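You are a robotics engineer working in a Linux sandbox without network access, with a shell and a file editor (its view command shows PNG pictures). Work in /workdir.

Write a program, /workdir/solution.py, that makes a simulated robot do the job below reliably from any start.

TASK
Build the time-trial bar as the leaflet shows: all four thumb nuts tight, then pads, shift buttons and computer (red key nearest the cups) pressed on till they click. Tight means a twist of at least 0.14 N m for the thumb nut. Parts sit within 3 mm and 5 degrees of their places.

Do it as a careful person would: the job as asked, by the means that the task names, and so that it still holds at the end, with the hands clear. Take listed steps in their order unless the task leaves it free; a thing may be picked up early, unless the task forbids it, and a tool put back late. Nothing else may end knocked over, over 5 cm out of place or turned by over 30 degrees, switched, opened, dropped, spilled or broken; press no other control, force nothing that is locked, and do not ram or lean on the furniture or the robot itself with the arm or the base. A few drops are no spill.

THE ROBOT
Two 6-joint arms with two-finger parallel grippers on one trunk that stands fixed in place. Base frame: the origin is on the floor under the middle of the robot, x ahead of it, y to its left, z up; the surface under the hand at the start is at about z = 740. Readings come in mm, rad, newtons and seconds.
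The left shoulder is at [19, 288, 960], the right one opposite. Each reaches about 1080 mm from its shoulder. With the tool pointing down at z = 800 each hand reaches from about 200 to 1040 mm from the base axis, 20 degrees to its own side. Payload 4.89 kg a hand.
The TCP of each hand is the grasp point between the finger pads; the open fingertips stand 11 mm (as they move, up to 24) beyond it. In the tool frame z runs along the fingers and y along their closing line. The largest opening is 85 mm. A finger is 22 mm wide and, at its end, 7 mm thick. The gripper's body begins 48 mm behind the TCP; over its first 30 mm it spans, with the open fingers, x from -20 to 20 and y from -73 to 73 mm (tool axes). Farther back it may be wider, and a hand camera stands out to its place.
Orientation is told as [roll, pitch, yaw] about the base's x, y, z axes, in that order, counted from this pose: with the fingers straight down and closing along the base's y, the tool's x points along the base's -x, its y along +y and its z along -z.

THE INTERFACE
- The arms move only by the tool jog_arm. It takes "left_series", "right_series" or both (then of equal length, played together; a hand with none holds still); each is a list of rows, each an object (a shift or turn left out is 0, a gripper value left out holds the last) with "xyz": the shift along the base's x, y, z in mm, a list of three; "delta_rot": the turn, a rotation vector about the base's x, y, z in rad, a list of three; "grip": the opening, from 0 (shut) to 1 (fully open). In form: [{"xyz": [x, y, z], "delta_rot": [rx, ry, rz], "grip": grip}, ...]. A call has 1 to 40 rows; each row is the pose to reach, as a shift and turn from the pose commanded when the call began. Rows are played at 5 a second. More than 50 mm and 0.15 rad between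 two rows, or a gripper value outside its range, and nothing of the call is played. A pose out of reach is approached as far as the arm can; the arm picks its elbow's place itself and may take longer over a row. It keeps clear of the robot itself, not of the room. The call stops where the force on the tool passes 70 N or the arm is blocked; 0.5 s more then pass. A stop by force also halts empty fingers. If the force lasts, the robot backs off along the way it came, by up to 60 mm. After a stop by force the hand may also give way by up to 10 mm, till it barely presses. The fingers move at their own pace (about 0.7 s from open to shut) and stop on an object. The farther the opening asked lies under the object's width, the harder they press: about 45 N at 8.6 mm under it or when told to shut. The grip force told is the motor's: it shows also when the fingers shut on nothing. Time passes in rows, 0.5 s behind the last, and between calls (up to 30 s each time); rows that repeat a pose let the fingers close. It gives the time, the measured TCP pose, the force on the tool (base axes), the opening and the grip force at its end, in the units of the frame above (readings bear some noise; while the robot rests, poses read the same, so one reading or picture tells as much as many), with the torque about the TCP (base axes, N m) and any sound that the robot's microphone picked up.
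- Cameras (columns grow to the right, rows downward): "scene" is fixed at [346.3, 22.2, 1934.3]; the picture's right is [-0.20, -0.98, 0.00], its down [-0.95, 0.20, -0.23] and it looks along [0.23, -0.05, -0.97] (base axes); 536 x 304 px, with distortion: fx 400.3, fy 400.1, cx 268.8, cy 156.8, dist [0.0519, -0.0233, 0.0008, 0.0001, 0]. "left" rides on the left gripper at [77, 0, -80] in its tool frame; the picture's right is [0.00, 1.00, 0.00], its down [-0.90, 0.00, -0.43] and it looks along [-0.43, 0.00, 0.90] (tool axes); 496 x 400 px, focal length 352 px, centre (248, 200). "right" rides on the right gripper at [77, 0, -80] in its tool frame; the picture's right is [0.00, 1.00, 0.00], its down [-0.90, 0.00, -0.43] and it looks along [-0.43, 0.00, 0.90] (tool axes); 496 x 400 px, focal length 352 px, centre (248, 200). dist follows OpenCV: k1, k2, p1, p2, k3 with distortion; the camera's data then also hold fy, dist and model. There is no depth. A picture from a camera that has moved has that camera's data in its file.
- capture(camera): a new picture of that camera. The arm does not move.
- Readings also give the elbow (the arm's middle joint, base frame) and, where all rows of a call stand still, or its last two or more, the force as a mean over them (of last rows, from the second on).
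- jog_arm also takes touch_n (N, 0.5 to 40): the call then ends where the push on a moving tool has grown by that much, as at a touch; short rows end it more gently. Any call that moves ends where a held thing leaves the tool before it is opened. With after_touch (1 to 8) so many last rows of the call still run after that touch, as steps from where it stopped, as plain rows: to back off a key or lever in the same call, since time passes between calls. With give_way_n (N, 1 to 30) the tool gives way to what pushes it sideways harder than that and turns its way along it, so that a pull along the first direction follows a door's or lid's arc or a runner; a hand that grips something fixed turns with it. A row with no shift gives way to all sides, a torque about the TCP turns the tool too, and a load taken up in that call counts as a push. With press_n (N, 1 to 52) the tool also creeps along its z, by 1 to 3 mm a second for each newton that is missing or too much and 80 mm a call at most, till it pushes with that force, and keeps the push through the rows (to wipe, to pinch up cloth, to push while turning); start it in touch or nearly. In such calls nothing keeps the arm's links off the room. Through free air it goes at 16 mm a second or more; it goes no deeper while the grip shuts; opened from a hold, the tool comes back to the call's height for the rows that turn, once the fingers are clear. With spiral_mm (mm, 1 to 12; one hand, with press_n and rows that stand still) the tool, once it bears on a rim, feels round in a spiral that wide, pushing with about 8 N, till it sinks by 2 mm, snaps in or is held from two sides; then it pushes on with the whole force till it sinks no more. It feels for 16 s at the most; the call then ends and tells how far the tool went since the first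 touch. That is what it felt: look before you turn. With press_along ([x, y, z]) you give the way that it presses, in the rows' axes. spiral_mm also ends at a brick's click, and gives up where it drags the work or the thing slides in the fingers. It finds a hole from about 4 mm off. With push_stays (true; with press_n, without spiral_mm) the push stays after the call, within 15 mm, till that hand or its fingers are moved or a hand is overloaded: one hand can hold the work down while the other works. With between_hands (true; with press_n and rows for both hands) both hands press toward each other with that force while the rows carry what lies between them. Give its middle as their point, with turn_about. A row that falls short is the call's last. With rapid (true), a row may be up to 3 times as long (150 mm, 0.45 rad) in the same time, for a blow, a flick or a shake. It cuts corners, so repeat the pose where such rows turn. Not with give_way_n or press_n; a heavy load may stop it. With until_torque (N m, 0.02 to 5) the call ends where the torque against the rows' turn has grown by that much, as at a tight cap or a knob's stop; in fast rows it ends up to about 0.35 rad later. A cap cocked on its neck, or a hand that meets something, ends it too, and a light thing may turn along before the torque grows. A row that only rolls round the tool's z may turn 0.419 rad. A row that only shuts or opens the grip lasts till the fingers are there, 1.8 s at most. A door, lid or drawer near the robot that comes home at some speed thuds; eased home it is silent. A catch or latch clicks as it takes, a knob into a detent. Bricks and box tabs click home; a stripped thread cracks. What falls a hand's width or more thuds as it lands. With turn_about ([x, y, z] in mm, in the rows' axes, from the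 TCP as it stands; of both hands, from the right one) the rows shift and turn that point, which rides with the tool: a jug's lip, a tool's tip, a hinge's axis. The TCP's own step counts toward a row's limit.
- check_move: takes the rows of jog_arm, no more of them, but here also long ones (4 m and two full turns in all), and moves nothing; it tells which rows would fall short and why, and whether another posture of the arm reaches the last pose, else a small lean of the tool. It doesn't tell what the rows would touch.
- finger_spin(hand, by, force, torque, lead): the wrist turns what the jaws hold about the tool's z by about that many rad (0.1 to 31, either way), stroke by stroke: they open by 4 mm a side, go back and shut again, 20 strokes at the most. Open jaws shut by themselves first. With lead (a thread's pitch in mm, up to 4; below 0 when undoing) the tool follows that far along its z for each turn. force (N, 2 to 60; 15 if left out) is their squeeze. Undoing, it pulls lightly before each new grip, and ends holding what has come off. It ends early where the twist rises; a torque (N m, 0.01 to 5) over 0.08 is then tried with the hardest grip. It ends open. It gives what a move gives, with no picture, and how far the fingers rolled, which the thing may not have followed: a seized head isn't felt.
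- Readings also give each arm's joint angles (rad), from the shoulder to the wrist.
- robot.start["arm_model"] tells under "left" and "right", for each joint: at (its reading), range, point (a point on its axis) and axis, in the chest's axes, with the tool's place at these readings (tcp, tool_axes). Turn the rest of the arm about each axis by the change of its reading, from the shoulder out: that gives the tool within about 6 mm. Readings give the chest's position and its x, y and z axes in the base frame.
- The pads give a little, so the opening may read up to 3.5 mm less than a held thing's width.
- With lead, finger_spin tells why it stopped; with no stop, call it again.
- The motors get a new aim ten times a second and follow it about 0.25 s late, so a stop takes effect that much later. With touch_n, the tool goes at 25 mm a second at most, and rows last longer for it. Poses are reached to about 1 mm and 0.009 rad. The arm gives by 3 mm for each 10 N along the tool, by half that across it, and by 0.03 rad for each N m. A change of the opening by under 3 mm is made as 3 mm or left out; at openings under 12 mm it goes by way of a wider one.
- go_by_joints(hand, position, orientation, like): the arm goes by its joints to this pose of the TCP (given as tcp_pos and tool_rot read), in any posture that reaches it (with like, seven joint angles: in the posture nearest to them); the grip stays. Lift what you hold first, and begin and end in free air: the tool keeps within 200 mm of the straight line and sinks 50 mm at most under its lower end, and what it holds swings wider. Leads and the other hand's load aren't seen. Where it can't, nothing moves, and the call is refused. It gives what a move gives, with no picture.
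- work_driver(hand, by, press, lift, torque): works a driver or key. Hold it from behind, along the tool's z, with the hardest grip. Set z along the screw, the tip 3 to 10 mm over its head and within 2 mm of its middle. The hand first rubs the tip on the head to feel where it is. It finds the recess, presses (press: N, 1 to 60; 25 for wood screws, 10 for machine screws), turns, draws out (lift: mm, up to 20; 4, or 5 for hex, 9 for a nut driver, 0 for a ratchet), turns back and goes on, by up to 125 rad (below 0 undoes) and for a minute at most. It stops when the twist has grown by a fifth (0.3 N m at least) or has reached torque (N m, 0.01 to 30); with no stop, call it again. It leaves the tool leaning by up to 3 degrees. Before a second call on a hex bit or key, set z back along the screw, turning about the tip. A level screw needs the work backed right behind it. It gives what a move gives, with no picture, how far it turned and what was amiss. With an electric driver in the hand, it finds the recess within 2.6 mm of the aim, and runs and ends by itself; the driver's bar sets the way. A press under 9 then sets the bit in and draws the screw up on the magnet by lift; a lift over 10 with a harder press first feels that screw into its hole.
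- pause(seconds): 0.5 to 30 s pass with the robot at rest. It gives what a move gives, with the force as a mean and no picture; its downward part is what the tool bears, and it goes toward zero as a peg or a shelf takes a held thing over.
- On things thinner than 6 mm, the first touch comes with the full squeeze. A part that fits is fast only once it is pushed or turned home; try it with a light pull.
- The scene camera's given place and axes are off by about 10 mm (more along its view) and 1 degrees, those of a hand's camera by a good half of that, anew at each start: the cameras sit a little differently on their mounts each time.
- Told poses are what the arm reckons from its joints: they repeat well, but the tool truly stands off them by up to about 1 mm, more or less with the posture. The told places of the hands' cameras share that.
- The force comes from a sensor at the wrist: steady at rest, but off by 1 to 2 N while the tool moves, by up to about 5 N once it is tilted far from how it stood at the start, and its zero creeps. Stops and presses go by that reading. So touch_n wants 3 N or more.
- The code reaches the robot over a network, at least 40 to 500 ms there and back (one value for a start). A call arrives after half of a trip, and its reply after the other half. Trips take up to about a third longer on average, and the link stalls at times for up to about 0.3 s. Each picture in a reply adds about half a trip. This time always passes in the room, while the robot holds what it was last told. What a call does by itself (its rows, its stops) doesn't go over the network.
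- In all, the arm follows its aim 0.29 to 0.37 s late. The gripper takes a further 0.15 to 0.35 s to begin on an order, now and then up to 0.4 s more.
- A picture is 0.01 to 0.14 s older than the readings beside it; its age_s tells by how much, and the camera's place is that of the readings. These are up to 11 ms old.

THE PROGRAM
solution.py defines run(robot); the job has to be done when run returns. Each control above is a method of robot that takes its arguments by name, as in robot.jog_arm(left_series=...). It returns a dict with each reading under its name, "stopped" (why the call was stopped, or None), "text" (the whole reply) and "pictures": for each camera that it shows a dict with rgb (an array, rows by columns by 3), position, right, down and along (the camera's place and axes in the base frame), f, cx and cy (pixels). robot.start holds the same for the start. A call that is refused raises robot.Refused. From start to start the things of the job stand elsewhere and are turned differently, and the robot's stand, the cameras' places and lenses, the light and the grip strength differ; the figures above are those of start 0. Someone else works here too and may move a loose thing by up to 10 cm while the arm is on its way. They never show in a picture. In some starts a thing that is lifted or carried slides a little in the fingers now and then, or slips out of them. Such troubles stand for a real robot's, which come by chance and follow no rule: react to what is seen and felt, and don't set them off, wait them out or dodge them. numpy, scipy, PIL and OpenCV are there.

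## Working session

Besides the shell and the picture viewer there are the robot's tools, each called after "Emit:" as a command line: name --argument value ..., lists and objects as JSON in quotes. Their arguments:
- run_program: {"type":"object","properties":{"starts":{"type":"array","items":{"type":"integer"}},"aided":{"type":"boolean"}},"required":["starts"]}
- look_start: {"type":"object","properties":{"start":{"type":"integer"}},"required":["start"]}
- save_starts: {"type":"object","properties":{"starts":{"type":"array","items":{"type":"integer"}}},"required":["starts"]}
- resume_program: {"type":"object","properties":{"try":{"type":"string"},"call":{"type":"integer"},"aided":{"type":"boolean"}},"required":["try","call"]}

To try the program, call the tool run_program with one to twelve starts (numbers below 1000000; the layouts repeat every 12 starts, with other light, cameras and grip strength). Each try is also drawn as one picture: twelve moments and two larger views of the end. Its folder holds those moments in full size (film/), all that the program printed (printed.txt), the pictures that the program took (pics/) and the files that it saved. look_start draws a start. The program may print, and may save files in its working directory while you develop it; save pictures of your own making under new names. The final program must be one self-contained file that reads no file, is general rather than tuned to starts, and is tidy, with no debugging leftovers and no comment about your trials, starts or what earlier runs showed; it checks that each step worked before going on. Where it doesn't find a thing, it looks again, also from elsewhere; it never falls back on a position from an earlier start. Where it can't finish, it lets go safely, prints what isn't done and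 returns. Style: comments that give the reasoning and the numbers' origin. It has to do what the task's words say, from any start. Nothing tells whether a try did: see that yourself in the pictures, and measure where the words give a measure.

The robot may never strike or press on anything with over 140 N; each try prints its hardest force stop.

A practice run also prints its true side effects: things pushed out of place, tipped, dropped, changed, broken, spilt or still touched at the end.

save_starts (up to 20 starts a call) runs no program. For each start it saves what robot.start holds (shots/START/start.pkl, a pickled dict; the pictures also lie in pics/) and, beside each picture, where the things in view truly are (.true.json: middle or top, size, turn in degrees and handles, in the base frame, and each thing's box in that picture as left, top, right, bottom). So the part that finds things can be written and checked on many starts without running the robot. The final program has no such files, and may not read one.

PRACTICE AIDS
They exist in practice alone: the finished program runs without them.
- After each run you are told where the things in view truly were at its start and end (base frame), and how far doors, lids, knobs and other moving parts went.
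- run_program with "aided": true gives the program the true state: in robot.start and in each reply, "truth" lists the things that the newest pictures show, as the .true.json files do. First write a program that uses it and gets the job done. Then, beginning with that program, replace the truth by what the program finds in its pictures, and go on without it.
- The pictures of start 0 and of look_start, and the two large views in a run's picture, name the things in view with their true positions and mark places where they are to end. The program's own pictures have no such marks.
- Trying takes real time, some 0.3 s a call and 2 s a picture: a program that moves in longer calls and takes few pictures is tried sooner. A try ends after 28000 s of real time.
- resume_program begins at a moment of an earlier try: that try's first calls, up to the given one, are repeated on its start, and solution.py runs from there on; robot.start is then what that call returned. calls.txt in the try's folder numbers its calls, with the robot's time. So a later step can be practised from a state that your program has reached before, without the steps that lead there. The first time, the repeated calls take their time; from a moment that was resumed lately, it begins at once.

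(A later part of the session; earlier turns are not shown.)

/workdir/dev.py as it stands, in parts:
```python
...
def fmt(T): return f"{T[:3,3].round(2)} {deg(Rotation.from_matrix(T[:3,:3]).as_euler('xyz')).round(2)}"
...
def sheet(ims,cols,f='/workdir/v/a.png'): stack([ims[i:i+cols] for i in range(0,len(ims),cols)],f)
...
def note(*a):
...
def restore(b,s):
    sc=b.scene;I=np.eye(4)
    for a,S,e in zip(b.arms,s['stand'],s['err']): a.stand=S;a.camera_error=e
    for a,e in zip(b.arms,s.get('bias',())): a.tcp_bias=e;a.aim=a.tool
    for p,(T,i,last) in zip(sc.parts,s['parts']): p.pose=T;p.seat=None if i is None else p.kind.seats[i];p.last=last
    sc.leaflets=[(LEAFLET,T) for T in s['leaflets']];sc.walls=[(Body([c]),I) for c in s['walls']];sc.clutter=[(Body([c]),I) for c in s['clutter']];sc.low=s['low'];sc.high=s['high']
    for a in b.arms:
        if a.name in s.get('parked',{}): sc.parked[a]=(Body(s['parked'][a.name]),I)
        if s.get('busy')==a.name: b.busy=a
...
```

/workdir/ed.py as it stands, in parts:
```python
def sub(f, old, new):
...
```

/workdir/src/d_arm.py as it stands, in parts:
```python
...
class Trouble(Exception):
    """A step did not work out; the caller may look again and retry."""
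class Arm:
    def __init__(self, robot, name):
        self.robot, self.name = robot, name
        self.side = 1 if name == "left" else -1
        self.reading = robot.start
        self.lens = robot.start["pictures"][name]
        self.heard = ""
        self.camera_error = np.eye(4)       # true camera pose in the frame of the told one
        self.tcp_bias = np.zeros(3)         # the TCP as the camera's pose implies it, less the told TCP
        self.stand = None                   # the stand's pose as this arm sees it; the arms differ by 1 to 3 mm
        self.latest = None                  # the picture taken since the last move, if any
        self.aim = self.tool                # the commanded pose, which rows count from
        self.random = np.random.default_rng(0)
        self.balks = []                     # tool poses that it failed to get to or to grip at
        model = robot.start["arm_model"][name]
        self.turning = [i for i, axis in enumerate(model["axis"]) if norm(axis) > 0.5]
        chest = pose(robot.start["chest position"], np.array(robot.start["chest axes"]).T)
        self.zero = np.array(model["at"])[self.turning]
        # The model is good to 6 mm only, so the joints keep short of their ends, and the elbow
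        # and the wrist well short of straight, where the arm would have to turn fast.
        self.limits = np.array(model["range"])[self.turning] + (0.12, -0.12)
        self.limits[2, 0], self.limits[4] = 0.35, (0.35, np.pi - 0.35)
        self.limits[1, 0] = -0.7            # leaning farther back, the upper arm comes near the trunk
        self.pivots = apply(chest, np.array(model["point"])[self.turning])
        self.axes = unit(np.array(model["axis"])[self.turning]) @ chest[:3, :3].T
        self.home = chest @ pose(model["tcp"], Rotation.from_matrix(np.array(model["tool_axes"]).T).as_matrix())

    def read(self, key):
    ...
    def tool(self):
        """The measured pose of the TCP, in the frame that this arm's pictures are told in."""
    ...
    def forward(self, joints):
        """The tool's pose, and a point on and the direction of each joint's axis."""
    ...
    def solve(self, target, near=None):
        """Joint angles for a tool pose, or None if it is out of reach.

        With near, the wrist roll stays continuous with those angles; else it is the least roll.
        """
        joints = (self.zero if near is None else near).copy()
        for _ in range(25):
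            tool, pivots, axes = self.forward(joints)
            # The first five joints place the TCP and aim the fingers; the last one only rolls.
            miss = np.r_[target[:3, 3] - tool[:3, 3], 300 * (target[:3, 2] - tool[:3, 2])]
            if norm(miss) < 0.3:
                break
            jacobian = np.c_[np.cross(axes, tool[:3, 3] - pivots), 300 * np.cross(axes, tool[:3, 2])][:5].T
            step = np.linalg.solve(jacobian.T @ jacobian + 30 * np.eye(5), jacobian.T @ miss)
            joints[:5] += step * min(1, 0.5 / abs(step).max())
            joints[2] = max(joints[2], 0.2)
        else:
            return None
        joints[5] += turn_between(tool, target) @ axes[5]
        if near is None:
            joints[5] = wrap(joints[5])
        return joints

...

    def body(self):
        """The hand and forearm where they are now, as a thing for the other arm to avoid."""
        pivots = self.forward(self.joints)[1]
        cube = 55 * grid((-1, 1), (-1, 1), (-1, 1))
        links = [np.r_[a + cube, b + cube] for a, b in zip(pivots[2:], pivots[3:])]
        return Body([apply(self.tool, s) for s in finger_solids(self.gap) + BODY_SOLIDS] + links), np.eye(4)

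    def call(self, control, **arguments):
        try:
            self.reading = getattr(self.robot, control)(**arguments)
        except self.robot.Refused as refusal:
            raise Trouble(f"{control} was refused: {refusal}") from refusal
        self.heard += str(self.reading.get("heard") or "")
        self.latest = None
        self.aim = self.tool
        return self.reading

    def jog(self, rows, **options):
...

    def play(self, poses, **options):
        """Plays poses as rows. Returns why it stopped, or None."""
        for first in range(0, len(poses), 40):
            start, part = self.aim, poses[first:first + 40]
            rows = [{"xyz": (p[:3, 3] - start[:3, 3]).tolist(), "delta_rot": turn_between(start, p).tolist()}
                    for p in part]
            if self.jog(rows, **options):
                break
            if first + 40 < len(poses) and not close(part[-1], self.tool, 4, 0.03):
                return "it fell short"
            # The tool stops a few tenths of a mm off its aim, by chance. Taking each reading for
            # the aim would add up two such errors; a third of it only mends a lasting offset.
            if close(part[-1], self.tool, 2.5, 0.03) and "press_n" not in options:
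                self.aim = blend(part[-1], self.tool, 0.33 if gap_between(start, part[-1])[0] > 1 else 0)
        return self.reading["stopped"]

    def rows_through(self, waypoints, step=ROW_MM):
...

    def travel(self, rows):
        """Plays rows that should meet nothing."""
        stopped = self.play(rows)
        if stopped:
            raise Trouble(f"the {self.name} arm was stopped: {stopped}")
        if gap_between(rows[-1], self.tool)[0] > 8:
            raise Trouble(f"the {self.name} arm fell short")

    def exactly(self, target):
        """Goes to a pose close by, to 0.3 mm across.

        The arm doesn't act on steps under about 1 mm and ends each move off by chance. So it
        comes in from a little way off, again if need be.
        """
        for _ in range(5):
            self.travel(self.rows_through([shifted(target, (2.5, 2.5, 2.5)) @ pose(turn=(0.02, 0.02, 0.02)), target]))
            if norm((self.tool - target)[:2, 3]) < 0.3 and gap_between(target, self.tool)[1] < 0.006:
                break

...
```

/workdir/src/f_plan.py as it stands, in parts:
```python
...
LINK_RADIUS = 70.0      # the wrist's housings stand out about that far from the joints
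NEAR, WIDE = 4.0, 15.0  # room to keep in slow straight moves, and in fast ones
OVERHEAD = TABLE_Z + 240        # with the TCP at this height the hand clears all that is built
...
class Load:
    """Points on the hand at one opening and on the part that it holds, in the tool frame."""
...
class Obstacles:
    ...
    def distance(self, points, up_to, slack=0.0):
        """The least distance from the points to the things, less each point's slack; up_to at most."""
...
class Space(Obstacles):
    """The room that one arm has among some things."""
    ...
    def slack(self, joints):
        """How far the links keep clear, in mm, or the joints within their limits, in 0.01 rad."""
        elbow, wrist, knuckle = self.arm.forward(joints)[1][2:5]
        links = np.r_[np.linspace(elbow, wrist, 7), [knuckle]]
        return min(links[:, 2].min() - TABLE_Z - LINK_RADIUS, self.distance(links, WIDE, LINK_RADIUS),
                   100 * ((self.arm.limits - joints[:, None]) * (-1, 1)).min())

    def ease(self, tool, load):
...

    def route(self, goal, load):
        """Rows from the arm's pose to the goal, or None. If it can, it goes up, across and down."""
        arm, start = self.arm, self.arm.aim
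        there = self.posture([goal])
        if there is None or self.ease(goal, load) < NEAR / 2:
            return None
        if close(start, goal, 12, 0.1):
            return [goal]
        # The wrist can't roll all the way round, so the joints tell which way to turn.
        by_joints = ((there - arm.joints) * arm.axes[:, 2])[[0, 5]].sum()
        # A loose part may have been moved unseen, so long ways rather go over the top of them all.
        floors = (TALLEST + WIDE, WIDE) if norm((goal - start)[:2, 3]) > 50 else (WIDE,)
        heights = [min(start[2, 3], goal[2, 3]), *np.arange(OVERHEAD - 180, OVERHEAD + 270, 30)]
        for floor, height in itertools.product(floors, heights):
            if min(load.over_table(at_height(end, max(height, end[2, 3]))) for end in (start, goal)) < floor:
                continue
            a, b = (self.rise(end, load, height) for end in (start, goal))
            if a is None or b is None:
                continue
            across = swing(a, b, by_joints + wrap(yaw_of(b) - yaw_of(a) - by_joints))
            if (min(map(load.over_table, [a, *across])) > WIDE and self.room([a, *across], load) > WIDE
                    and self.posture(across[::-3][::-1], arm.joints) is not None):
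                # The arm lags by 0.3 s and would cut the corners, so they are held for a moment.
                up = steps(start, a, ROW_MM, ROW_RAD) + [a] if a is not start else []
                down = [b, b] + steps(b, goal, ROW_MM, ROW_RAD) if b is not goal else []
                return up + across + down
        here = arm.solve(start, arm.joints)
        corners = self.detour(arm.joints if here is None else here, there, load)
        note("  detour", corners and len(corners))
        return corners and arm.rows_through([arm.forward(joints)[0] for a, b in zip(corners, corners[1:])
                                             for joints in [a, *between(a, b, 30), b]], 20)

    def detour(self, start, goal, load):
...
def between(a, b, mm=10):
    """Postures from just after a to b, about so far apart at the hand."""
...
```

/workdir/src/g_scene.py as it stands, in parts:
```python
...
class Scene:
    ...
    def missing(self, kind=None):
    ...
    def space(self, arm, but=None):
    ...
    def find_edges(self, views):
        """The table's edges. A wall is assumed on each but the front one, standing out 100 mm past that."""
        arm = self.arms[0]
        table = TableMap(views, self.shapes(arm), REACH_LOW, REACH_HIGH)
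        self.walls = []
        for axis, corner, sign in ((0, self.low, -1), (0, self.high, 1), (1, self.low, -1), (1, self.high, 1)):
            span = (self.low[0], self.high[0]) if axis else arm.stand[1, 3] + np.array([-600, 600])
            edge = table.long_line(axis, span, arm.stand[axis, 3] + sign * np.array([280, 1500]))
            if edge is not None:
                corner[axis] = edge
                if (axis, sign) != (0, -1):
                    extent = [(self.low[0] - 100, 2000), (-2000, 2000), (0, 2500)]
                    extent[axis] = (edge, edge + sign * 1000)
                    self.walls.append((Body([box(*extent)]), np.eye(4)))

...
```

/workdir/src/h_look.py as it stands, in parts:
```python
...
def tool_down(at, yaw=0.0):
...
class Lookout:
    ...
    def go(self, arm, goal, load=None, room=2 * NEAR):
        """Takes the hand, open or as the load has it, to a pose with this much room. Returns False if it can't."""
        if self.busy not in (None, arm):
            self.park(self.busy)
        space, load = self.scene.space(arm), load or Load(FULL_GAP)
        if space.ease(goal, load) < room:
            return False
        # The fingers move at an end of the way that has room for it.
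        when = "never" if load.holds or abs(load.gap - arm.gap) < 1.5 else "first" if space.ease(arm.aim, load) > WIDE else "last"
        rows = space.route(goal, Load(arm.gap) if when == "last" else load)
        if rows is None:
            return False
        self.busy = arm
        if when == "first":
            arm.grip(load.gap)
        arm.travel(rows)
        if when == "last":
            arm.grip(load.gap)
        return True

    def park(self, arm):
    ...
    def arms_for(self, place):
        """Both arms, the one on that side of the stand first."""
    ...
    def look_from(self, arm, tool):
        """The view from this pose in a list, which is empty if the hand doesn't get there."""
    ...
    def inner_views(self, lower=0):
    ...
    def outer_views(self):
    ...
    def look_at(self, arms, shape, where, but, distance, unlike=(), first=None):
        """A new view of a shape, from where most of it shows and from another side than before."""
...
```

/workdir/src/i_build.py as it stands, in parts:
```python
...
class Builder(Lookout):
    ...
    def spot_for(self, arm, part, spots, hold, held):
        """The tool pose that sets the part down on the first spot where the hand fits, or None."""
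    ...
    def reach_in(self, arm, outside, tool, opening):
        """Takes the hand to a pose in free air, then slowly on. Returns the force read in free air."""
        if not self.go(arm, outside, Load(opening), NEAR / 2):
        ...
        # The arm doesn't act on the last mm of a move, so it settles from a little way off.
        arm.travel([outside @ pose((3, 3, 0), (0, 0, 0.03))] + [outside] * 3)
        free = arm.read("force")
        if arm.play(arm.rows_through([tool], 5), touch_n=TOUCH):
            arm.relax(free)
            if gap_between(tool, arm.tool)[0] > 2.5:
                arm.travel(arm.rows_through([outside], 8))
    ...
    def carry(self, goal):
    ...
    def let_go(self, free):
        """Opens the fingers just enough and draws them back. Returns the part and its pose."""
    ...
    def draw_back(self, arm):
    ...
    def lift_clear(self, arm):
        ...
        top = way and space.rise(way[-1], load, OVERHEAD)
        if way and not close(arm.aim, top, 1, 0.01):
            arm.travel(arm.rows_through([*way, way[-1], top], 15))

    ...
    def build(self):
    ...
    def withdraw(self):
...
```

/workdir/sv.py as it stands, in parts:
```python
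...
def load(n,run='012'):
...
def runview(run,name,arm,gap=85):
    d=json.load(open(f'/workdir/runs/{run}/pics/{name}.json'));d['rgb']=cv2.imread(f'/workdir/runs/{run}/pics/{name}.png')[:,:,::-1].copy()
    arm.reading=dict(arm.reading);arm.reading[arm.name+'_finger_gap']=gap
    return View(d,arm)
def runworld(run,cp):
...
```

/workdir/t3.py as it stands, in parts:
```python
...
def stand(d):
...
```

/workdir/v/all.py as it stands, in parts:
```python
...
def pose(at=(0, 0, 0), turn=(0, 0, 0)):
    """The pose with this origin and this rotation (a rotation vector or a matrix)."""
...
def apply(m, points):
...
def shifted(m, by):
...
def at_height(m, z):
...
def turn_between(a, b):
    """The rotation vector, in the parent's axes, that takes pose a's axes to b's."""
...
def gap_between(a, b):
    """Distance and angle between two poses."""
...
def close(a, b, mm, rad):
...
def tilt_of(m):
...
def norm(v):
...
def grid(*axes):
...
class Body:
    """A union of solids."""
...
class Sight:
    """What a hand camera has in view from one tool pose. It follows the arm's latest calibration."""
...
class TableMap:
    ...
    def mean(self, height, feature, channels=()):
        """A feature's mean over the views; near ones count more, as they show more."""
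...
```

```bash
cd /workdir; cat > t52.py <<'EOF'
from t50 import *
def feats(arm,q,T):
    P=arm.forward(q)[1];pts=np.r_[[T[:3,3]-d*T[:3,2] for d in(0,70,140,210)],P[3:5]]
    own=norm(pts[:,:2]-arm.pivots[0][:2]).min()
    return q[2],q[1],own,pts[:4,0].min(),pts[4:,0].min()
F=[];G=[]
for name,qo,To,poses,Q,k,key,short in S:
    arm=A[name]
    n=len(poses) if k is None else k
    for i in range(4,n,3):
        if Q[i] is not None: G.append(feats(arm,Q[i],poses[i]))
    if k is not None and 'body' in key: F.append((*feats(arm,Q[k],poses[k]),*poses[k][:3,3],short))
F=np.array(F);G=np.array(G)
rest=F[(F[:,0]<2.6)&(F[:,1]>-.7)]
print(rest)
for lim in (2.5,2.6,2.65):
  for x in (200,230,260):
    ok=lambda X:(X[:,0]<lim)&(X[:,1]>-.7)&(X[:,3]>x)
    print(lim,x,ok(F).sum(),len(F),ok(G).mean().round(3))
print('other arm')
for name,qo,To,poses,Q,k,key,short in S:
    if k is not None and 'other' in key:
        arm=A[name];o=A['left' if name=='right' else 'right']
        r=dict(o.reading);j=np.array(r[o.name+'_joint angles'],float);j[o.turning]=qo;r[o.name+'_joint angles']=j;r[o.name+'_tcp_pos']=To[:3,3];r[o.name+'_tool_rot']=Rotation.from_matrix(To[:3,:3]@DOWN).as_euler('xyz');o.reading=r;o.tcp_bias=np.zeros(3)
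        sp=Space(arm,[o.body()]);L=Load(85)
        P=arm.forward(Q[k])[1];links=np.r_[np.linspace(P[2],P[3],7),P[4:5]]
        print(name,short,poses[k][:3,3].round(),poses[k][:3,2].round(1),'hand',sp.distance(apply(poses[k],L.points),200,L.slack).round(),'links',np.round(sp.distance(links,300)-70),'minx',feats(arm,Q[k],poses[k])[3].round())
EOF
python t52.py
```

```text
[[   1.17    0.92  679.06  151.53  229.59  151.53  332.08  785.58   15.  ]
 [   1.23    0.88  664.42  136.57  235.49  136.57  420.81  874.08   27.  ]
 [   2.13    0.37  386.99  193.16  141.99  193.16   67.55  799.17    9.  ]
 [   1.41    0.78  617.39  209.48  172.06  209.48  262.86  783.78   17.  ]
 [   2.32    0.61  325.66  143.78   93.45  238.03 -112.34  805.55    5.  ]
 [   2.55    0.34  240.57  124.59   58.86  240.28  116.52  795.32   12.  ]
 [   2.44    0.32  278.4   108.92   55.27  201.75   -8.71  818.79   11.  ]
 [   2.52   -0.52  146.29  217.55  199.    217.55  331.75  907.36   11.  ]
 [   2.43    0.16  272.02  126.32  186.62  126.32   17.59  824.6    18.  ]]
2.5 200 1 40 0.968
2.5 230 0 40 0.961
2.5 260 0 40 0.952
2.6 200 2 40 0.976
2.6 230 0 40 0.969
2.6 260 0 40 0.959
2.65 200 2 40 0.979
2.65 230 0 40 0.971
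2.65 260 0 40 0.961
other arm
right 13.0 [313. 213. 952.] [-0.1  0.1 -1. ] hand -14.0 links 30.0 minx 313.0
right 16.0 [335. 180. 957.] [-0.3 -0.5 -0.8] hand 40.0 links -35.0 minx 335.0
right 13.0 [ 399.  137. 1050.] [ 0.2 -0.2 -0.9] hand -23.0 links 25.0 minx 346.0
right 17.0 [349. 224. 891.] [ 0. -0. -1.] hand -4.0 links 9.0 minx 341.0
right 11.0 [329. 103. 958.] [ 0.1 -0.3 -1. ] hand -13.0 links 49.0 minx 303.0
right 14.0 [ 425.  233. 1030.] [ 0.4  0.2 -0.9] hand -14.0 links 31.0 minx 338.0
right 22.0 [279. 201. 924.] [ 0.  0. -1.] hand -6.0 links 43.0 minx 279.0
right 7.0 [284. 192. 917.] [ 0.  0. -1.] hand -5.0 links 52.0 minx 284.0
right 15.0 [296. 207. 923.] [-0.2 -0.1 -1. ] hand -4.0 links 11.0 minx 296.0
right 6.0 [ 337.  218. 1116.] [ 0.  0. -1.] hand -32.0 links 20.0 minx 337.0
right 5.0 [484. 173. 996.] [ 0.5 -0.2 -0.8] hand -12.0 links 6.0 minx 383.0
right 3.0 [ 382.  265. 1136.] [ 0.  0. -1.] hand -14.0 links -29.0 minx 382.0
right 10.0 [414. 295. 983.] [ 0.  0. -1.] hand 18.0 links -33.0 minx 414.0
right 14.0 [332. 303. 997.] [ 0.1  0.5 -0.9] hand -7.0 links 48.0 minx 307.0
right 6.0 [ 348.  193. 1003.] [ 0.  0. -1.] hand -10.0 links 23.0 minx 348.0
right 6.0 [ 377.  244. 1032.] [ 0.  0. -1.] hand -17.0 links -19.0 minx 375.0
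right 7.0 [406. 278. 981.] [ 0.  0. -1.] hand 10.0 links -42.0 minx 406.0
right 6.0 [363. 222. 978.] [ 0.  0. -1.] hand 1.0 links -4.0 minx 363.0
left 10.0 [ 245. -277.  830.] [-0.3 -0.5 -0.8] hand 183.0 links 230 minx 245.0
left 15.0 [ 245. -257.  986.] [ 0.  0. -1.] hand 76.0 links 94.0 minx 245.0
left 4.0 [ 262. -208.  868.] [ 0.1  0.  -1. ] hand 138.0 links 175.0 minx 234.0
left 10.0 [158. -94. 913.] [ 0.1  0.5 -0.8] hand 123.0 links 89.0 minx 139.0
left 14.0 [ 208. -219. 1031.] [-0.5 -0.  -0.9] hand 82.0 links 129.0 minx 208.0
left 7.0 [ 243. -242.  930.] [ 0.  0. -1.] hand 90.0 links 138.0 minx 243.0Traceback (most recent call last):
  File "/workdir/t52.py", line 27, in <module>
    print(name,short,poses[k][:3,3].round(),poses[k][:3,2].round(1),'hand',sp.distance(apply(poses[k],L.points),200,L.slack).round(),'links',np.round(sp.distance(links,300)-70),'minx',feats(arm,Q[k],poses[k])[3].round())
                                                                           ^^^^^^^^^^^^^^^^^^^^^^^^^^^^^^^^^^^^^^^^^^^^^^^^^^^^^^^
AttributeError: 'int' object has no attribute 'round'
```

```bash
cd /workdir; rm -rf src_bak_025; cp -r src src_bak_025; cat > e1.py <<'EOF'
from ed import *
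sub('d_arm.py','''        self.limits[2, 0], self.limits[4] = 0.35, (0.35, np.pi - 0.35)
        self.limits[1, 0] = -0.7            # leaning farther back, the upper arm comes near the trunk
''','''        self.limits[2, 0], self.limits[4] = 0.35, (0.35, np.pi - 0.35)
        # Leaning back or folded any farther, the arm comes near the trunk or its own shoulder.
        self.limits[1, 0], self.limits[2, 1] = -0.7, 2.6
''')
between('d_arm.py','    def body(self):','    def call(self','''    def body(self):
        """The forearm and hand where they are now, with the room that the robot keeps between its arms."""
        line = [*self.forward(self.joints)[1][2:], self.tool[:3, 3]]
        cube = 85 * grid((-1, 1), (-1, 1), (-1, 1))
        return Body([np.r_[a + cube, b + cube] for a, b in zip(line, line[1:])]), np.eye(4)

''')
between('d_arm.py','    def play(self','            if self.jog(rows','''    def as_rows(self, poses):
        return [{"xyz": (p[:3, 3] - self.aim[:3, 3]).tolist(), "delta_rot": turn_between(self.aim, p).tolist()}
                for p in poses]

    def reaches(self, poses):
        """Whether the robot, which keeps clear of itself, can follow these poses."""
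        some = poses[::-1][::1 + len(poses) // 40][::-1]
        try:
            verdict = self.robot.check_move(**{f"{self.name}_series": self.as_rows(some)})["text"]
        except self.robot.Refused:
            return False
        if "fall short" in verdict: note("  UNREACHABLE", poses[-1], verdict[30:])
        return "fall short" not in verdict

    def play(self, poses, **options):
        """Plays poses as rows. Returns why it stopped, or None."""
        for first in range(0, len(poses), 40):
            start, part = self.aim, poses[first:first + 40]
''')
sub('d_arm.py','if self.jog(rows, **options):','if self.jog(self.as_rows(part), **options):')
between('d_arm.py','    def travel(self','    def exactly','''    def travel(self, rows):
        """Plays rows that should meet nothing. Where they do, the hand goes a little way back as it came."""
        way = [self.aim, *rows]
        stopped = self.play(rows) or ("it fell short" if gap_between(rows[-1], self.tool)[0] > 8 else None)
        if stopped:
            if "left the tool" not in stopped:
                reached = np.argmin([np.dot(gap_between(row, self.tool), (1, 300)) for row in way])
                self.play(self.rows_through(way[reached::-1][:4], 20))
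            raise Trouble(f"the {self.name} arm was stopped: {stopped}")

''')
sub('f_plan.py','''NEAR, WIDE =''','''CLEAR_OF_TRUNK = 250.0  # the least x of the TCP
NEAR, WIDE =''')
sub('f_plan.py','''        elbow, wrist, knuckle = self.arm.forward(joints)[1][2:5]
        links = np.r_[np.linspace(elbow, wrist, 7), [knuckle]]
        return min(links[:, 2].min() - TABLE_Z - LINK_RADIUS, self.distance(links, WIDE, LINK_RADIUS),
                   100 * ((self.arm.limits - joints[:, None]) * (-1, 1)).min())
''','''        tool, (_, _, elbow, wrist, knuckle, _), _ = self.arm.forward(joints)
        links = np.r_[np.linspace(elbow, wrist, 7), [knuckle]]
        return min(links[:, 2].min() - TABLE_Z - LINK_RADIUS, self.distance(links, WIDE, LINK_RADIUS),
                   tool[0, 3] - CLEAR_OF_TRUNK, 100 * ((self.arm.limits - joints[:, None]) * (-1, 1)).min())
''')
sub('f_plan.py','''    def route(self, goal, load):
        """Rows from the arm's pose to the goal, or None. If it can, it goes up, across and down."""''','''    def routes(self, goal, load):
        """Ways from the arm's pose to the goal, as rows: first those that go up, across and down."""''')
sub('f_plan.py','''            return None
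        if close(start, goal, 12, 0.1):
            return [goal]
''','''            return
        if close(start, goal, 12, 0.1):
            yield [goal]
''')
sub('f_plan.py','''                return up + across + down
''','''                yield up + across + down
''')
sub('f_plan.py','''        return corners and arm.rows_through([arm.forward(joints)[0] for a, b in zip(corners, corners[1:])
                                             for joints in [a, *between(a, b, 30), b]], 20)
''','''        if corners:
            yield arm.rows_through([arm.forward(joints)[0] for a, b in zip(corners, corners[1:])
                                    for joints in [a, *between(a, b, 30), b]], 20)
''')
sub('h_look.py','''        rows = space.route(goal, Load(arm.gap) if when == "last" else load)
''','''        rows = next(filter(arm.reaches, space.routes(goal, Load(arm.gap) if when == "last" else load)), None)
''')
sub('g_scene.py','''A wall is assumed on each but the front one, standing out 100 mm past that."""''','''Nothing is known of the room beyond, so a wall is assumed on each but the front one."""''')
sub('g_scene.py','''[(self.low[0] - 100, 2000), (-2000, 2000), (0, 2500)]''','''[(-2000, 2000), (-2000, 2000), (0, 2500)]''')
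sub('i_build.py','''        arm.travel([outside @ pose((3, 3, 0), (0, 0, 0.03))] + [outside] * 3)
''','''        arm.travel([outside @ pose((3, 3, 0), (0, 0, 0.03))] + [outside] * 3)
        if not arm.reaches([tool]):
            raise Trouble(f"the {arm.name} hand can't reach in")
''')
sub('i_build.py','''        if way and not close(arm.aim, top, 1, 0.01):
''','''        if way and not close(arm.aim, top, 1, 0.01) and arm.reaches([*way, top]):
''')
EOF
python e1.py; cat t29.py; grep -n "route(" *.py src/*.py | cut -c1-80
```

```text
# offline planning check on surveyed scenes
from t32 import *
for n in map(int,sys.argv[1:]):
    b=world(n);sc=b.scene;t0=time.time();print('==',n,flush=True);S=b.arms[0].stand
    import dev
    dev.note=lambda *a:None
    def take(p,g):
        print('   take',p.kind.name,(p.pose[:2,3]-S[:2,3]).round(),g.arm.name,np.round(g.hold.centre).tolist(),'tilt',round(180-deg(tilt_of(p.pose@inv(g.held)))),'room',round(float(g.room),1),len(g.way_out),end='') if g.room<5 or len(g.way_out)>1 or not g.hold.seats or tilt_of(g.held)<2.8 else None
        b.carried=p,g;p.pose=None;p.held=True;return True
    def set_down(spots):
        p,g=b.carried;p.pose=b.spot_for(g.arm,p,spots,g.hold,g.held)@g.held;p.held=False;print(' -> aside',p.kind.name,(p.pose[:2,3]-S[:2,3]).round(),flush=True)
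    def put_on(seat,turned):
        p,g=b.carried;p.seat=seat;p.held=False;print(' .',end='',flush=True)
    def drag(p):
        pl=plan_drag(b.spaces(p),p.kind,p.pose);print('   drag',p.kind.name,pl and (pl[0].name,fmt(pl[2]),pl[3],pl[4]))
        if pl: p.pose=shifted(p.pose,pl[3])
        return pl is not None
    b.take,b.set_down,b.put_on,b.drag=take,set_down,put_on,drag;b.recover=lambda:None;b.inspect=lambda *a:True;dev.checkpoint=lambda b:None;b.survey=lambda:None
    try: b.build()
    except Trouble as e: print('FAIL',e)
    print('   t',round(time.time()-t0),flush=True)
e1.py:57:sub('f_plan.py','''    def route(self, goal, load):
e1.py:76:sub('h_look.py','''        rows = space.route(goal, Load(arm.gap) if wh
survey_test.py:4:    rows=Space(a,[]).route(T,Load(85))
t26.py:9:    a=Arm(R,h);t0=time.time();r=Space(a,[]).route(toolat(430,260*a.side
t42.py:18:    t=time.time();sp=sc.space(L);rows=sp.route(g.way_in[-1],Load(g.ope
t42.py:24:            t=time.time();rows=sp.route(T,Load(85));print(30,fmt(T),ro
t43.py:11:        t=time.time();rows=sp.route(T,Load(85));print(30,fmt(T),round(
t43.py:17:T=shifted(b.spot_for(L,p,spots,g.hold,g.held),(0,0,50));sp=sc.space(L)
```

```bash
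cd /workdir; python -c "
from sv import *
sheet([cv2.imread(f'shots/{n}/pics/000_scene.png') for n in range(12)],3)
d=json.load(open('runs/025_start30/pics/000_scene.json'))
R=np.array([d['right'],d['down'],d['along']]).T;c=np.array(d['position'])
for nm,px in (('foot front',(235,580)),('top front',(92,560)),('top back',(30,100)),('foot back',(180,212)),('strip a',(32,240)),('strip b',(98,750)),('cab top a',(10,200)),('cab top b',(72,750))):
    r=R@np.array([(px[0]/2.5-d['cx'])/d['f'],(px[1]/2.5-d['cy'])/d['f'],1])
    print(nm,[(z,(c+r*(z-c[2])/r[2])[:2].round().tolist()) for z in (0,740,1000,1200)])
"
```

```text
foot front [(0, [787.0, 807.0]), (740, [663.0, 521.0]), (1000, [620.0, 420.0]), (1200, [586.0, 343.0])]
top front [(0, [891.0, 1056.0]), (740, [727.0, 674.0]), (1000, [669.0, 540.0]), (1200, [625.0, 436.0])]
top back [(0, [1866.0, 1063.0]), (740, [1327.0, 678.0]), (1000, [1138.0, 543.0]), (1200, [992.0, 439.0])]
foot back [(0, [1538.0, 800.0]), (740, [1125.0, 516.0]), (1000, [980.0, 416.0]), (1200, [869.0, 340.0])]
strip a [(0, [1554.0, 1093.0]), (740, [1135.0, 697.0]), (1000, [988.0, 558.0]), (1200, [875.0, 450.0])]
strip b [(0, [555.0, 1087.0]), (740, [520.0, 693.0]), (1000, [508.0, 555.0]), (1200, [498.0, 448.0])]
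cab top a [(0, [1652.0, 1127.0]), (740, [1195.0, 717.0]), (1000, [1035.0, 574.0]), (1200, [911.0, 463.0])]
cab top b [(0, [567.0, 1132.0]), (740, [527.0, 721.0]), (1000, [514.0, 576.0]), (1200, [503.0, 465.0])]
```

View /workdir/v/a.png

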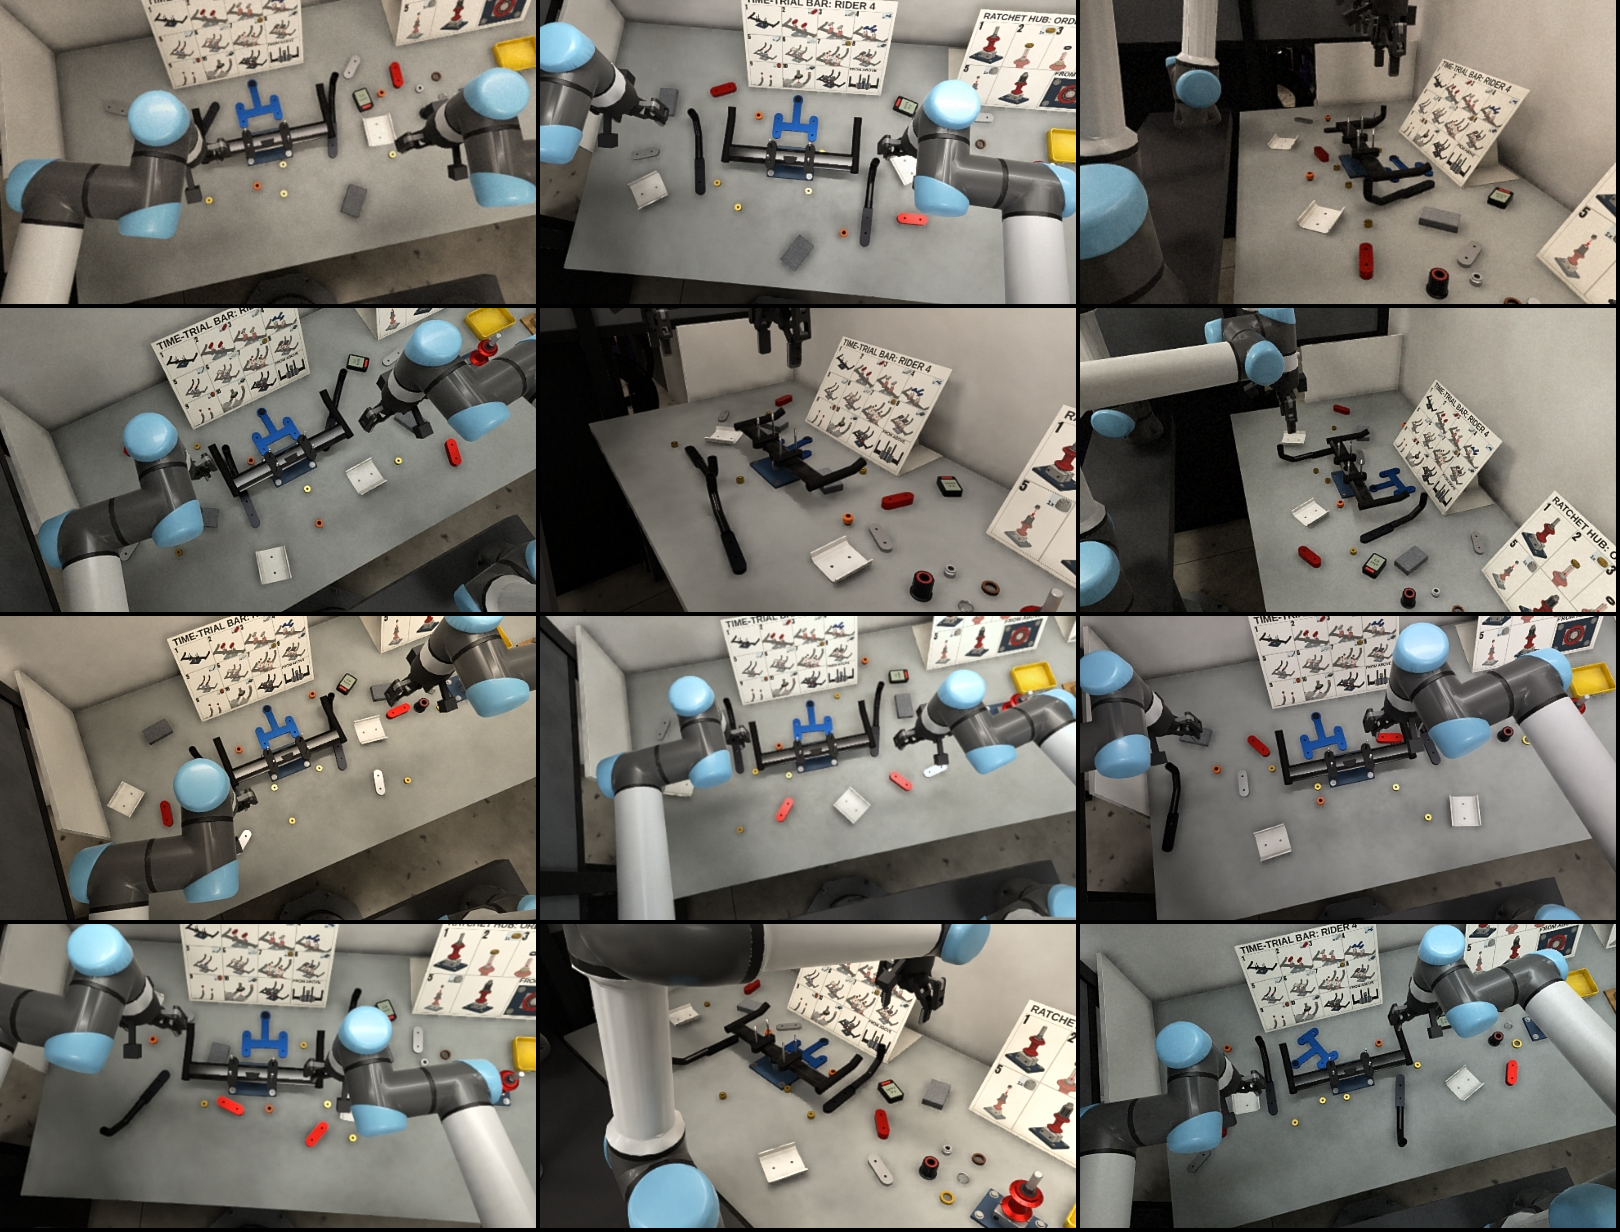

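```bash
cd /workdir; cat t32.py | head -30; python - <<'EOF'
s=open('dev.py').read()
s=s.replace("sc.walls=[(Body([c]),I) for c in s['walls']]","sc.walls=[(Body([np.where((c<500)&(np.ptp(c[:,1])<1500)&(np.arange(3)==0),-2000,c)]),I) for c in s['walls']]")
open('dev.py','w').write(s)
EOF
ls runs/0{20,24,25}_start*/ -d; for r in runs/02[045]_start*; do echo -n "$r $(ls $r | grep '^cp' | sed 's/cp//;s/.pkl//' | sort -n | head -1); "; done
```

```text
from t27 import *
class R: pass
def world(n):
    R.start=pickle.load(open(f'/workdir/shots/{n}/start.pkl','rb'));b=Builder(R);s=pickle.load(open(f'v/scene{n}.pkl','rb'))
    s['parts']=[(T,None,None) for T in s['poses']];restore(b,s);return b
if __name__=='__main__':
  for n in (0,1,2,4,7,8,9,10,11):
    b=world(n);print('==',n,fmt(b.arms[0].stand),[(T[:2,3]-b.arms[0].stand[:2,3]).round() for _,T in b.scene.leaflets],len(b.scene.clutter))
    for k in KINDS:
        for seat in k.seats:
            hold=k.holds[0];out=[]
            for arm in b.arms:
                r=[b.seat_turn(arm,k,seat,hold,inv(t)@flat(0,0,740)) for t,h,p in grasps(k,flat(0,0,740)) if h is hold and p==0]
                out.append([None if x is None else round(deg(x[0])) for x in r])
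            if any(min([999 if x is None else x for x in o])>1 for o in out): print('  ',k.name,seat[:3,3],out)
runs/020_start24/
runs/020_start25/
runs/020_start26/
runs/020_start27/
runs/020_start28/
runs/020_start29/
runs/020_start30/
runs/020_start31/
runs/020_start32/
runs/020_start33/
runs/020_start34/
runs/020_start35/
runs/024_start24/
runs/024_start25/
runs/024_start27/
runs/024_start29/
runs/024_start30/
runs/024_start31/
runs/024_start32/
runs/024_start35/
runs/024_start38/
runs/024_start40/
runs/024_start45/
runs/024_start46/
runs/025_start29/
runs/025_start30/
runs/025_start31/
runs/025_start35/
runs/020_start24 ; runs/020_start25 ; runs/020_start26 71; runs/020_start27 67; runs/020_start28 67; runs/020_start29 63; runs/020_start30 61; runs/020_start31 70; runs/020_start32 67; runs/020_start33 62; runs/020_start34 67; runs/020_start35 ; runs/024_start24 64; runs/024_start25 66; runs/024_start27 65; runs/024_start29 68; runs/024_start30 63; runs/024_start31 64; runs/024_start32 65; runs/024_start35 ; runs/024_start38 67; runs/024_start40 62; runs/024_start45 62; runs/024_start46 62; runs/025_start29 67; runs/025_start30 63; runs/025_start31 64; runs/025_start35 79; 
```

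```bash
cd /workdir; cat > dry.py <<'EOF'
# kinematic dry run with routes, from the first checkpoint of a run
from sv import *
import dev,sys
WORLDS={0:('024_start24',64),1:('024_start25',66),2:('024_start38',67),3:('024_start27',65),4:('024_start40',62),5:('025_start29',67),6:('025_start30',63),7:('025_start31',64),8:('024_start32',65),9:('024_start45',62),10:('024_start46',62),11:('025_start35',79)}
def setarm(arm,T,gap=None,near=None):
    q=arm.solve(T,near);r=dict(arm.reading);j=np.array(r[arm.name+'_joint angles'],float)
    assert q is not None,fmt(T)
    j[arm.turning]=q;r[arm.name+'_joint angles']=j;r[arm.name+'_tcp_pos']=T[:3,3];r[arm.name+'_tool_rot']=Rotation.from_matrix(T[:3,:3]@DOWN).as_euler('xyz');r['stopped']=None
    if gap is not None: r[arm.name+'_finger_gap']=gap
    arm.reading=r;arm.aim=T;arm.tcp_bias=np.zeros(3)
def kinematic(b,verbose=False):
    st=dict(rows=0,detours=0,none=0);b.st=st
    def note(*a):
        if 'detour' in a[0]: st['detours']+=1;st['none']+=a[1] is None
        if verbose or 'TROUBLE' in a[0] or 'drag' in a[0]: print('   ',*map(dev._f,a),flush=True)
    dev.note=note;dev.checkpoint=lambda b:None;dev.keep=lambda *a:None
    for arm in b.arms:
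        def play(poses,arm=arm,**o):
            for p in poses: setarm(arm,p,None,arm.joints)
            st['rows']+=len(poses)
        def grip(g,arm=arm): arm.reading=dict(arm.reading);arm.reading[arm.name+'_finger_gap']=g or b.width
        arm.play=play;arm.grip=grip;arm.reaches=lambda r:True;arm.look=lambda arm=arm:Sight(arm,arm.tool,arm.gap);arm.relax=lambda f:None
        setarm(arm,tool_down((300,280*arm.side,1200)),85)
    b.busy=None;b.width=0
    for arm in b.arms: b.park(arm)
    def inspect(arm,part,first=None):
        if not b.look_at(b.arms[::arm.side],part.kind.shape,part.pose,part,220,[],first): raise Trouble('no look')
        return True
    take=b.take
    def take2(p,g):
        b.width=g.hold.width
        if g.room<4 or len(g.way_out)>1 or not g.hold.seats or tilt_of(g.held)<2.8 or g.arm is not b.arms_for(p.middle)[0]: print(f'[{p.kind.name} {g.arm.name} {np.round(g.hold.centre).tolist()} t{180-deg(tilt_of(p.pose@inv(g.held))):.0f} r{g.room:.1f}]',end='',flush=True)
        return take(p,g)
    def put_on(seat,turned):
        p,g=b.carried;b.carry(g.arm.stand@at_height(turned,p.kind.hover)@inv(g.held));g.arm.play([g.arm.stand@turned@inv(g.held)]);b.let_go(0);b.draw_back(g.arm);p.seat=seat;print('.',end='',flush=True)
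    def set_down(spots):
        p,g=b.carried;T=b.spot_for(g.arm,p,spots,g.hold,g.held)
        if T is None: raise Trouble('no spot')
        b.carry(shifted(T,(0,0,50)));g.arm.play([T]);p,w=b.let_go(0);p.pose=w;b.draw_back(g.arm);print('>',end='',flush=True)
    b.inspect,b.take,b.put_on,b.set_down=inspect,take2,put_on,set_down;b.survey=lambda:None
    return b
if __name__=='__main__':
  for n in map(int,sys.argv[1:]):
    b=kinematic(runworld(*WORLDS[n]));t0=time.time();print('==',n,'missing',len(b.scene.missing()),'park',b.arms[0].aim[:3,3],b.scene.high,flush=True)
    v=b.inner_views();print(len(v),len(b.outer_views()),b.st,end=' ')
    try: b.build();b.withdraw()
    except Trouble as e: print('FAIL',e)
    print('   t',round(time.time()-t0),b.st,flush=True)
EOF
(python dry.py 0 1 2 3 4 5 > v/d0.txt 2>&1 &) ; timeout 560 python dry.py 6 7 8 9 10 11 > v/d1.txt 2>&1; cat v/d0.txt v/d1.txt | cut -c1-400
```

```text
== 0 missing 0 park [ 300.  450. 1200.] [1087.5  560. ]
14 6 {'rows': 304, 'detours': 1, 'none': 0} .....[extension left [172.0, 0.0, 70.0] t0 r7.6]>.[extension right [172.0, 0.0, 70.0] t0 r7.6]>..[cup left [0.0, 39.0, 15.0] t28 r5.3]>....[thumb nut right [0, 0, 7] t48 r5.8]>......   t 30 {'rows': 2172, 'detours': 4, 'none': 0}
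== 1 missing 0 park [ 300.  450. 1200.] [1080.   562.5]
14 6 {'rows': 348, 'detours': 1, 'none': 0}     drag thumb nut [ 688.57 -125.4   739.82] [-0.01  0.02 -0.18] right [ 697.94 -125.39  779.73] [180. -45. 180.] [ 21.65 -12.5   -0.  ]
      dragged [-4.95  0.    4.95] [0. 0. 0.] [0. 0. 0.] None
......>......[thumb nut right [0, 0, 7] t24 r7.6]>......   t 24 {'rows': 2192, 'detours': 3, 'none': 0}
== 2 missing 0 park [ 300.  450. 1200.] [985. 660.]
14 6 {'rows': 247, 'detours': 0, 'none': 0} .....>.[extension right [172.0, 0.0, 70.0] t0 r7.6]>.....>.[thumb nut right [0, 0, 7] t24 r7.6]>......   t 21 {'rows': 1983, 'detours': 0, 'none': 0}
== 3 missing 0 park [ 300.  280. 1200.] [1035.  515.]
== 6 missing 0 park [ 300.  280. 1200.] [1135.  515.]
14 6 {'rows': 240, 'detours': 0, 'none': 0} .[red riser left [0.0, 0.0, 10.0] t24 r7.6]>....[extension left [172.0, 0.0, 70.0] t0 r7.6]>.[extension right [-30.0, 0.0, 6.0] t0 r7.6]>..[cup left [0.0, 39.0, 15.0] t28 r5.3]>...[thumb nut left [0, 0, 7] t24 r7.6]>.[thumb nut right [0, 0, 7] t24 r6.1]>..[pad left [25.0, 0.0, 12.0] t0 r7.5]>.[shift button right [0, 0, 15] t12 r4.7]...   t 35 {'rows': 21
== 7 missing 0 park [ 300.  450. 1200.] [1087.5  657.5]
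14 6 {'rows': 247, 'detours': 0, 'none': 0}     drag silver riser [854.2  558.14 740.01] [ -0.04  -0.05 151.57] left [855.23 559.91 779.55] [-180.   20. -120.] [-38.97 -22.5   -0.  ]
      dragged [2.39 0.   6.58] [0. 0. 0.] [0. 0. 0.] None
...[silver riser left [-25.0, 0.0, 5.0] t24 r7.6]>..[shift button left [0, 0, 15] t12 r2.6]>[extension left [172.0, 0.0, 70.0] t0 r7.6]>.[extension right [172.0, 0.0, 70.0] t0 r7.6]>.....[thumb nut left [0, 0, 7] t36 r7.6]>.[thumb nut left [0, 0, 7] t24 r2.9]>......   t 39 {'rows': 2182, 'detours': 0, 'none': 0}
== 8 missing 0 park [ 300.  280. 1200.] [1032.5  512.5]
13 6 {'rows': 235, 'detours': 0, 'none': 0}     drag red riser [ 666.53 -230.54  740.04] [-0.   -0.04 77.27] right [ 676.49 -218.68  784.68] [180.  60.  50.] [ 12.5  -21.65  -0.  ]
      dragged [6.06 0.   3.5 ] [-0.  0. -0.] [0. 0. 0.] None
.[red riser right [25.0, 0.0, 10.0] t12 r4.1]>[red riser right [0.0, 0.0, 10.0] t0 r2.5]....[extension right [38.0, 0.0, 6.0] t12 r3.5].[extension left [172.0, 0.0, 70.0] t36 r7.6]>......[thumb nut left [0, 0, 7] t36 r5.7]>......   t 29 {'rows': 2176, 'detours': 9, 'none': 0}
== 9 missing 0 park [ 300.  450. 1200.] [1035.   607.5]
14 6 {'rows': 247, 'detours': 0, 'none': 0} .[red riser left [-25.0, 0.0, 10.0] t0 r6.5]>..[silver riser left [25.0, 0.0, 5.0] t12 r7.6]>..[pad left [-25.0, 0.0, 12.0] t12 r3.6]>.............   t 15 {'rows': 1929, 'detours': 0, 'none': 0}
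== 10 missing 0 park [ 300.  280. 1200.] [985.  517.5]
14 6 {'rows': 240, 'detours': 0, 'none': 0}     drag thumb nut [ 511.62 -166.27  739.81] [ 0.   -0.   -2.01] right [ 502.26 -166.28  779.73] [180.  45. 180.] [-25.  -0.  -0.]
      dragged [4.95 0.   4.95] [0. 0. 0.] [0. 0. 0.] None
.....[extension left [38.0, 0.0, 6.0] t0 r7.6].[extension right [172.0, 0.0, 70.0] t0 r7.6]>.....>.[thumb nut right [0, 0, 7] t24 r3.9]>......   t 28 {'rows': 2053, 'detours': 3, 'none': 0}
== 11 missing 2 park [ 300.  450. 1200.] [1035.   557.5]
14 6 {'rows': 290, 'detours': 1, 'none': 0} ...[silver riser left [0.0, 0.0, 5.0] t36 r7.6]>.Traceback (most recent call last):
  File "/workdir/dry.py", line 46, in <module>
    try: b.build();b.withdraw()
         ~~~~~~~^^
  File "/workdir/src/i_build.py", line 537, in build
    self.fill(kind, seat)
    ~~~~~~~~~^^^^^^^^^^^^
  File "/workdir/src/i_build.py", line 523, in fill
    if self.mount(kind, seat):
       ~~~~~~~~~~^^^^^^^^^^^^
  File "/workdir/src/i_build.py", line 498, in mount
    self.hunt(part)
    ~~~~~~~~~^^^^^^
  File "/workdir/src/h_look.py", line 198, in hunt
    if find():
       ~~~~^^
  File "/workdir/src/h_look.py", line 184, in find
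    for found, merit in scene.find_parts(views, 0.15, *corners).items():
                        ~~~~~~~~~~~~~~~~^^^^^^^^^^^^^^^^^^^^^^^
  File "/workdir/src/g_scene.py", line 114, in find_parts
    table = TableMap(views, known, np.maximum(low, self.low - 30), np.minimum(high, self.high + 30))
  File "/workdir/src/e_find.py", line 39, in __init__
    self.views = [(view, view.clear_of(known)) for view in views]
                         ^^^^^^^^^^^^^
AttributeError: 'Sight' object has no attribute 'clear_of'
```

```bash
cd /workdir; cat v/d0.txt | tail -8 | cut -c1-500; ps aux | grep dry.py | head -3; grep -E "found|confirm" runs/025_start35/log.txt | head -30 | cut -c1-110
```

```text
14 6 {'rows': 304, 'detours': 1, 'none': 0} .....[extension left [172.0, 0.0, 70.0] t0 r7.6]>.[extension right [172.0, 0.0, 70.0] t0 r7.6]>..[cup left [0.0, 39.0, 15.0] t28 r5.3]>....[thumb nut right [0, 0, 7] t48 r5.8]>......   t 30 {'rows': 2172, 'detours': 4, 'none': 0}
== 1 missing 0 park [ 300.  450. 1200.] [1080.   562.5]
14 6 {'rows': 348, 'detours': 1, 'none': 0}     drag thumb nut [ 688.57 -125.4   739.82] [-0.01  0.02 -0.18] right [ 697.94 -125.39  779.73] [180. -45. 180.] [ 21.65 -12.5   -0.  ]
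      dragged [-4.95  0.    4.95] [0. 0. 0.] [0. 0. 0.] None
......>......[thumb nut right [0, 0, 7] t24 r7.6]>......   t 24 {'rows': 2192, 'detours': 3, 'none': 0}
== 2 missing 0 park [ 300.  450. 1200.] [985. 660.]
14 6 {'rows': 247, 'detours': 0, 'none': 0} .....>.[extension right [172.0, 0.0, 70.0] t0 r7.6]>.....>.[thumb nut right [0, 0, 7] t24 r7.6]>......   t 21 {'rows': 1983, 'detours': 0, 'none': 0}
== 3 missing 0 park [ 300.  280. 1200.] [1035.  515.]
agent    31206  0.0  0.0   4320  2652 ?        S    21:58   0:00 grep dry.py
[64 127s]   found computer 0.80 [ 707.73 -386.37  739.79] [  0.04   0.01 -91.59]
[64 127s]   found red riser 0.77 [ 478.18 -543.13  739.3 ] [  0.02   0.03 154.73]
[64 127s]   found red riser 0.73 [543.55 390.18 739.86] [  0.    -0.01 166.62]
[64 127s]   found silver riser 0.71 [ 753.39 -548.35  739.43] [-0.03  0.01 -0.53]
[64 127s]   found cup 0.69 [606.7  304.61 740.04] [  0.03  -0.04 176.11]
[64 127s]   found shift button 0.60 [792.09 334.14 740.  ] [-0.   -0.01  3.33]
[64 127s]   found cup 0.58 [ 483.09 -384.75  739.11] [ -0.     0.08 114.72]
[64 127s]   found extension 0.57 [591.52 226.76 740.17] [-0.03  0.   -2.99]
[64 127s]   found thumb nut 0.55 [ 581.26 -259.92  740.01] [-0.   -0.01  2.06]
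[64 127s]   found extension 0.50 [ 506.4  -178.18  740.51] [ -0.08   0.12 162.47]
[64 127s]   found pad 0.46 [ 928.92 -404.95  739.24] [ -0.01  -0.   130.23]
[64 127s]   found thumb nut 0.42 [538.11  68.93 740.21] [0.01 0.   0.5 ]
[64 127s]   found shift button 0.41 [ 686.47 -157.52  740.  ] [ 0.01  0.01 10.58]
[64 127s]   found thumb nut 0.37 [490.08 168.9  740.04] [  0.    -0.   -16.35]
[64 127s]   found pad 0.37 [648.86 436.69 738.88] [-0.08  0.07 59.89]
[64 127s]   found silver riser 0.34 [450.03 474.48 739.83] [  0.01   0.03 127.9 ]
[64 127s]   found thumb nut 0.21 [ 681.14 -803.66  739.95] [-0.   -0.01  5.67]
[66 152s]   confirm thumb nut 0.94 [490.86 169.47 739.46] [ 0.   -0.01  2.59]
[68 156s]   confirm pad 0.70 [650.2  437.39 738.75] [-0.12  0.38 59.55]
[70 159s]   confirm silver riser 0.49 [451.17 475.35 739.76] [  0.02   0.08 127.78]
[72 166s]   confirm silver riser 0.82 [451.07 474.71 740.2 ] [  0.07   0.07 127.89]
[77 194s]   confirm thumb nut 0.49 [ 679.57 -806.63  739.93] [ 0.   -0.   14.68]
[79 197s]   confirm thumb nut 0.44 [ 679.52 -805.76  740.4 ] [-0.    0.    2.52]
[96 258s]   found red riser 0.47 [551.33 457.01 739.98] [ 0.04 -0.06  7.46]
```

```bash
cd /workdir; pkill -f dry.py; timeout -s INT 60 python -X faulthandler -c "
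from dry import *
b=kinematic(runworld(*WORLDS[3]),True);print(fmt(b.arms[0].stand),b.scene.low,b.scene.high)
for arm in b.arms:
  for x,y,yaw in INNER_LOOKS:
    t=time.time();print(arm.name,x,y,yaw,len(b.look_from(arm, tool_down((x, arm.side * y, SURVEY_Z), arm.side * yaw))),round(time.time()-t,1),flush=True)
print(len(b.outer_views()))
" 2>&1 | tail -40 | cut -c1-160
```

```text
[599.65 -84.45 739.98] [0.01 0.02 0.04] [ 242.5 -950. ] [1035.  515.]
left 380 200 0 1 0.0
left 430 260 90 1 0.0
left 760 260 90 1 0.0
left 640 150 0 1 0.0
left 760 260 -90 1 0.0
left 740 120 -160 1 0.0
left 480 270 -90 1 0.0
right 380 200 0 1 0.0
right 430 260 90 1 0.0
right 760 260 90 1 0.0
right 640 150 0 1 0.0
right 760 260 -90 1 0.0
right 740 120 -160 1 0.0
right 480 270 -90 1 0.0
6
```

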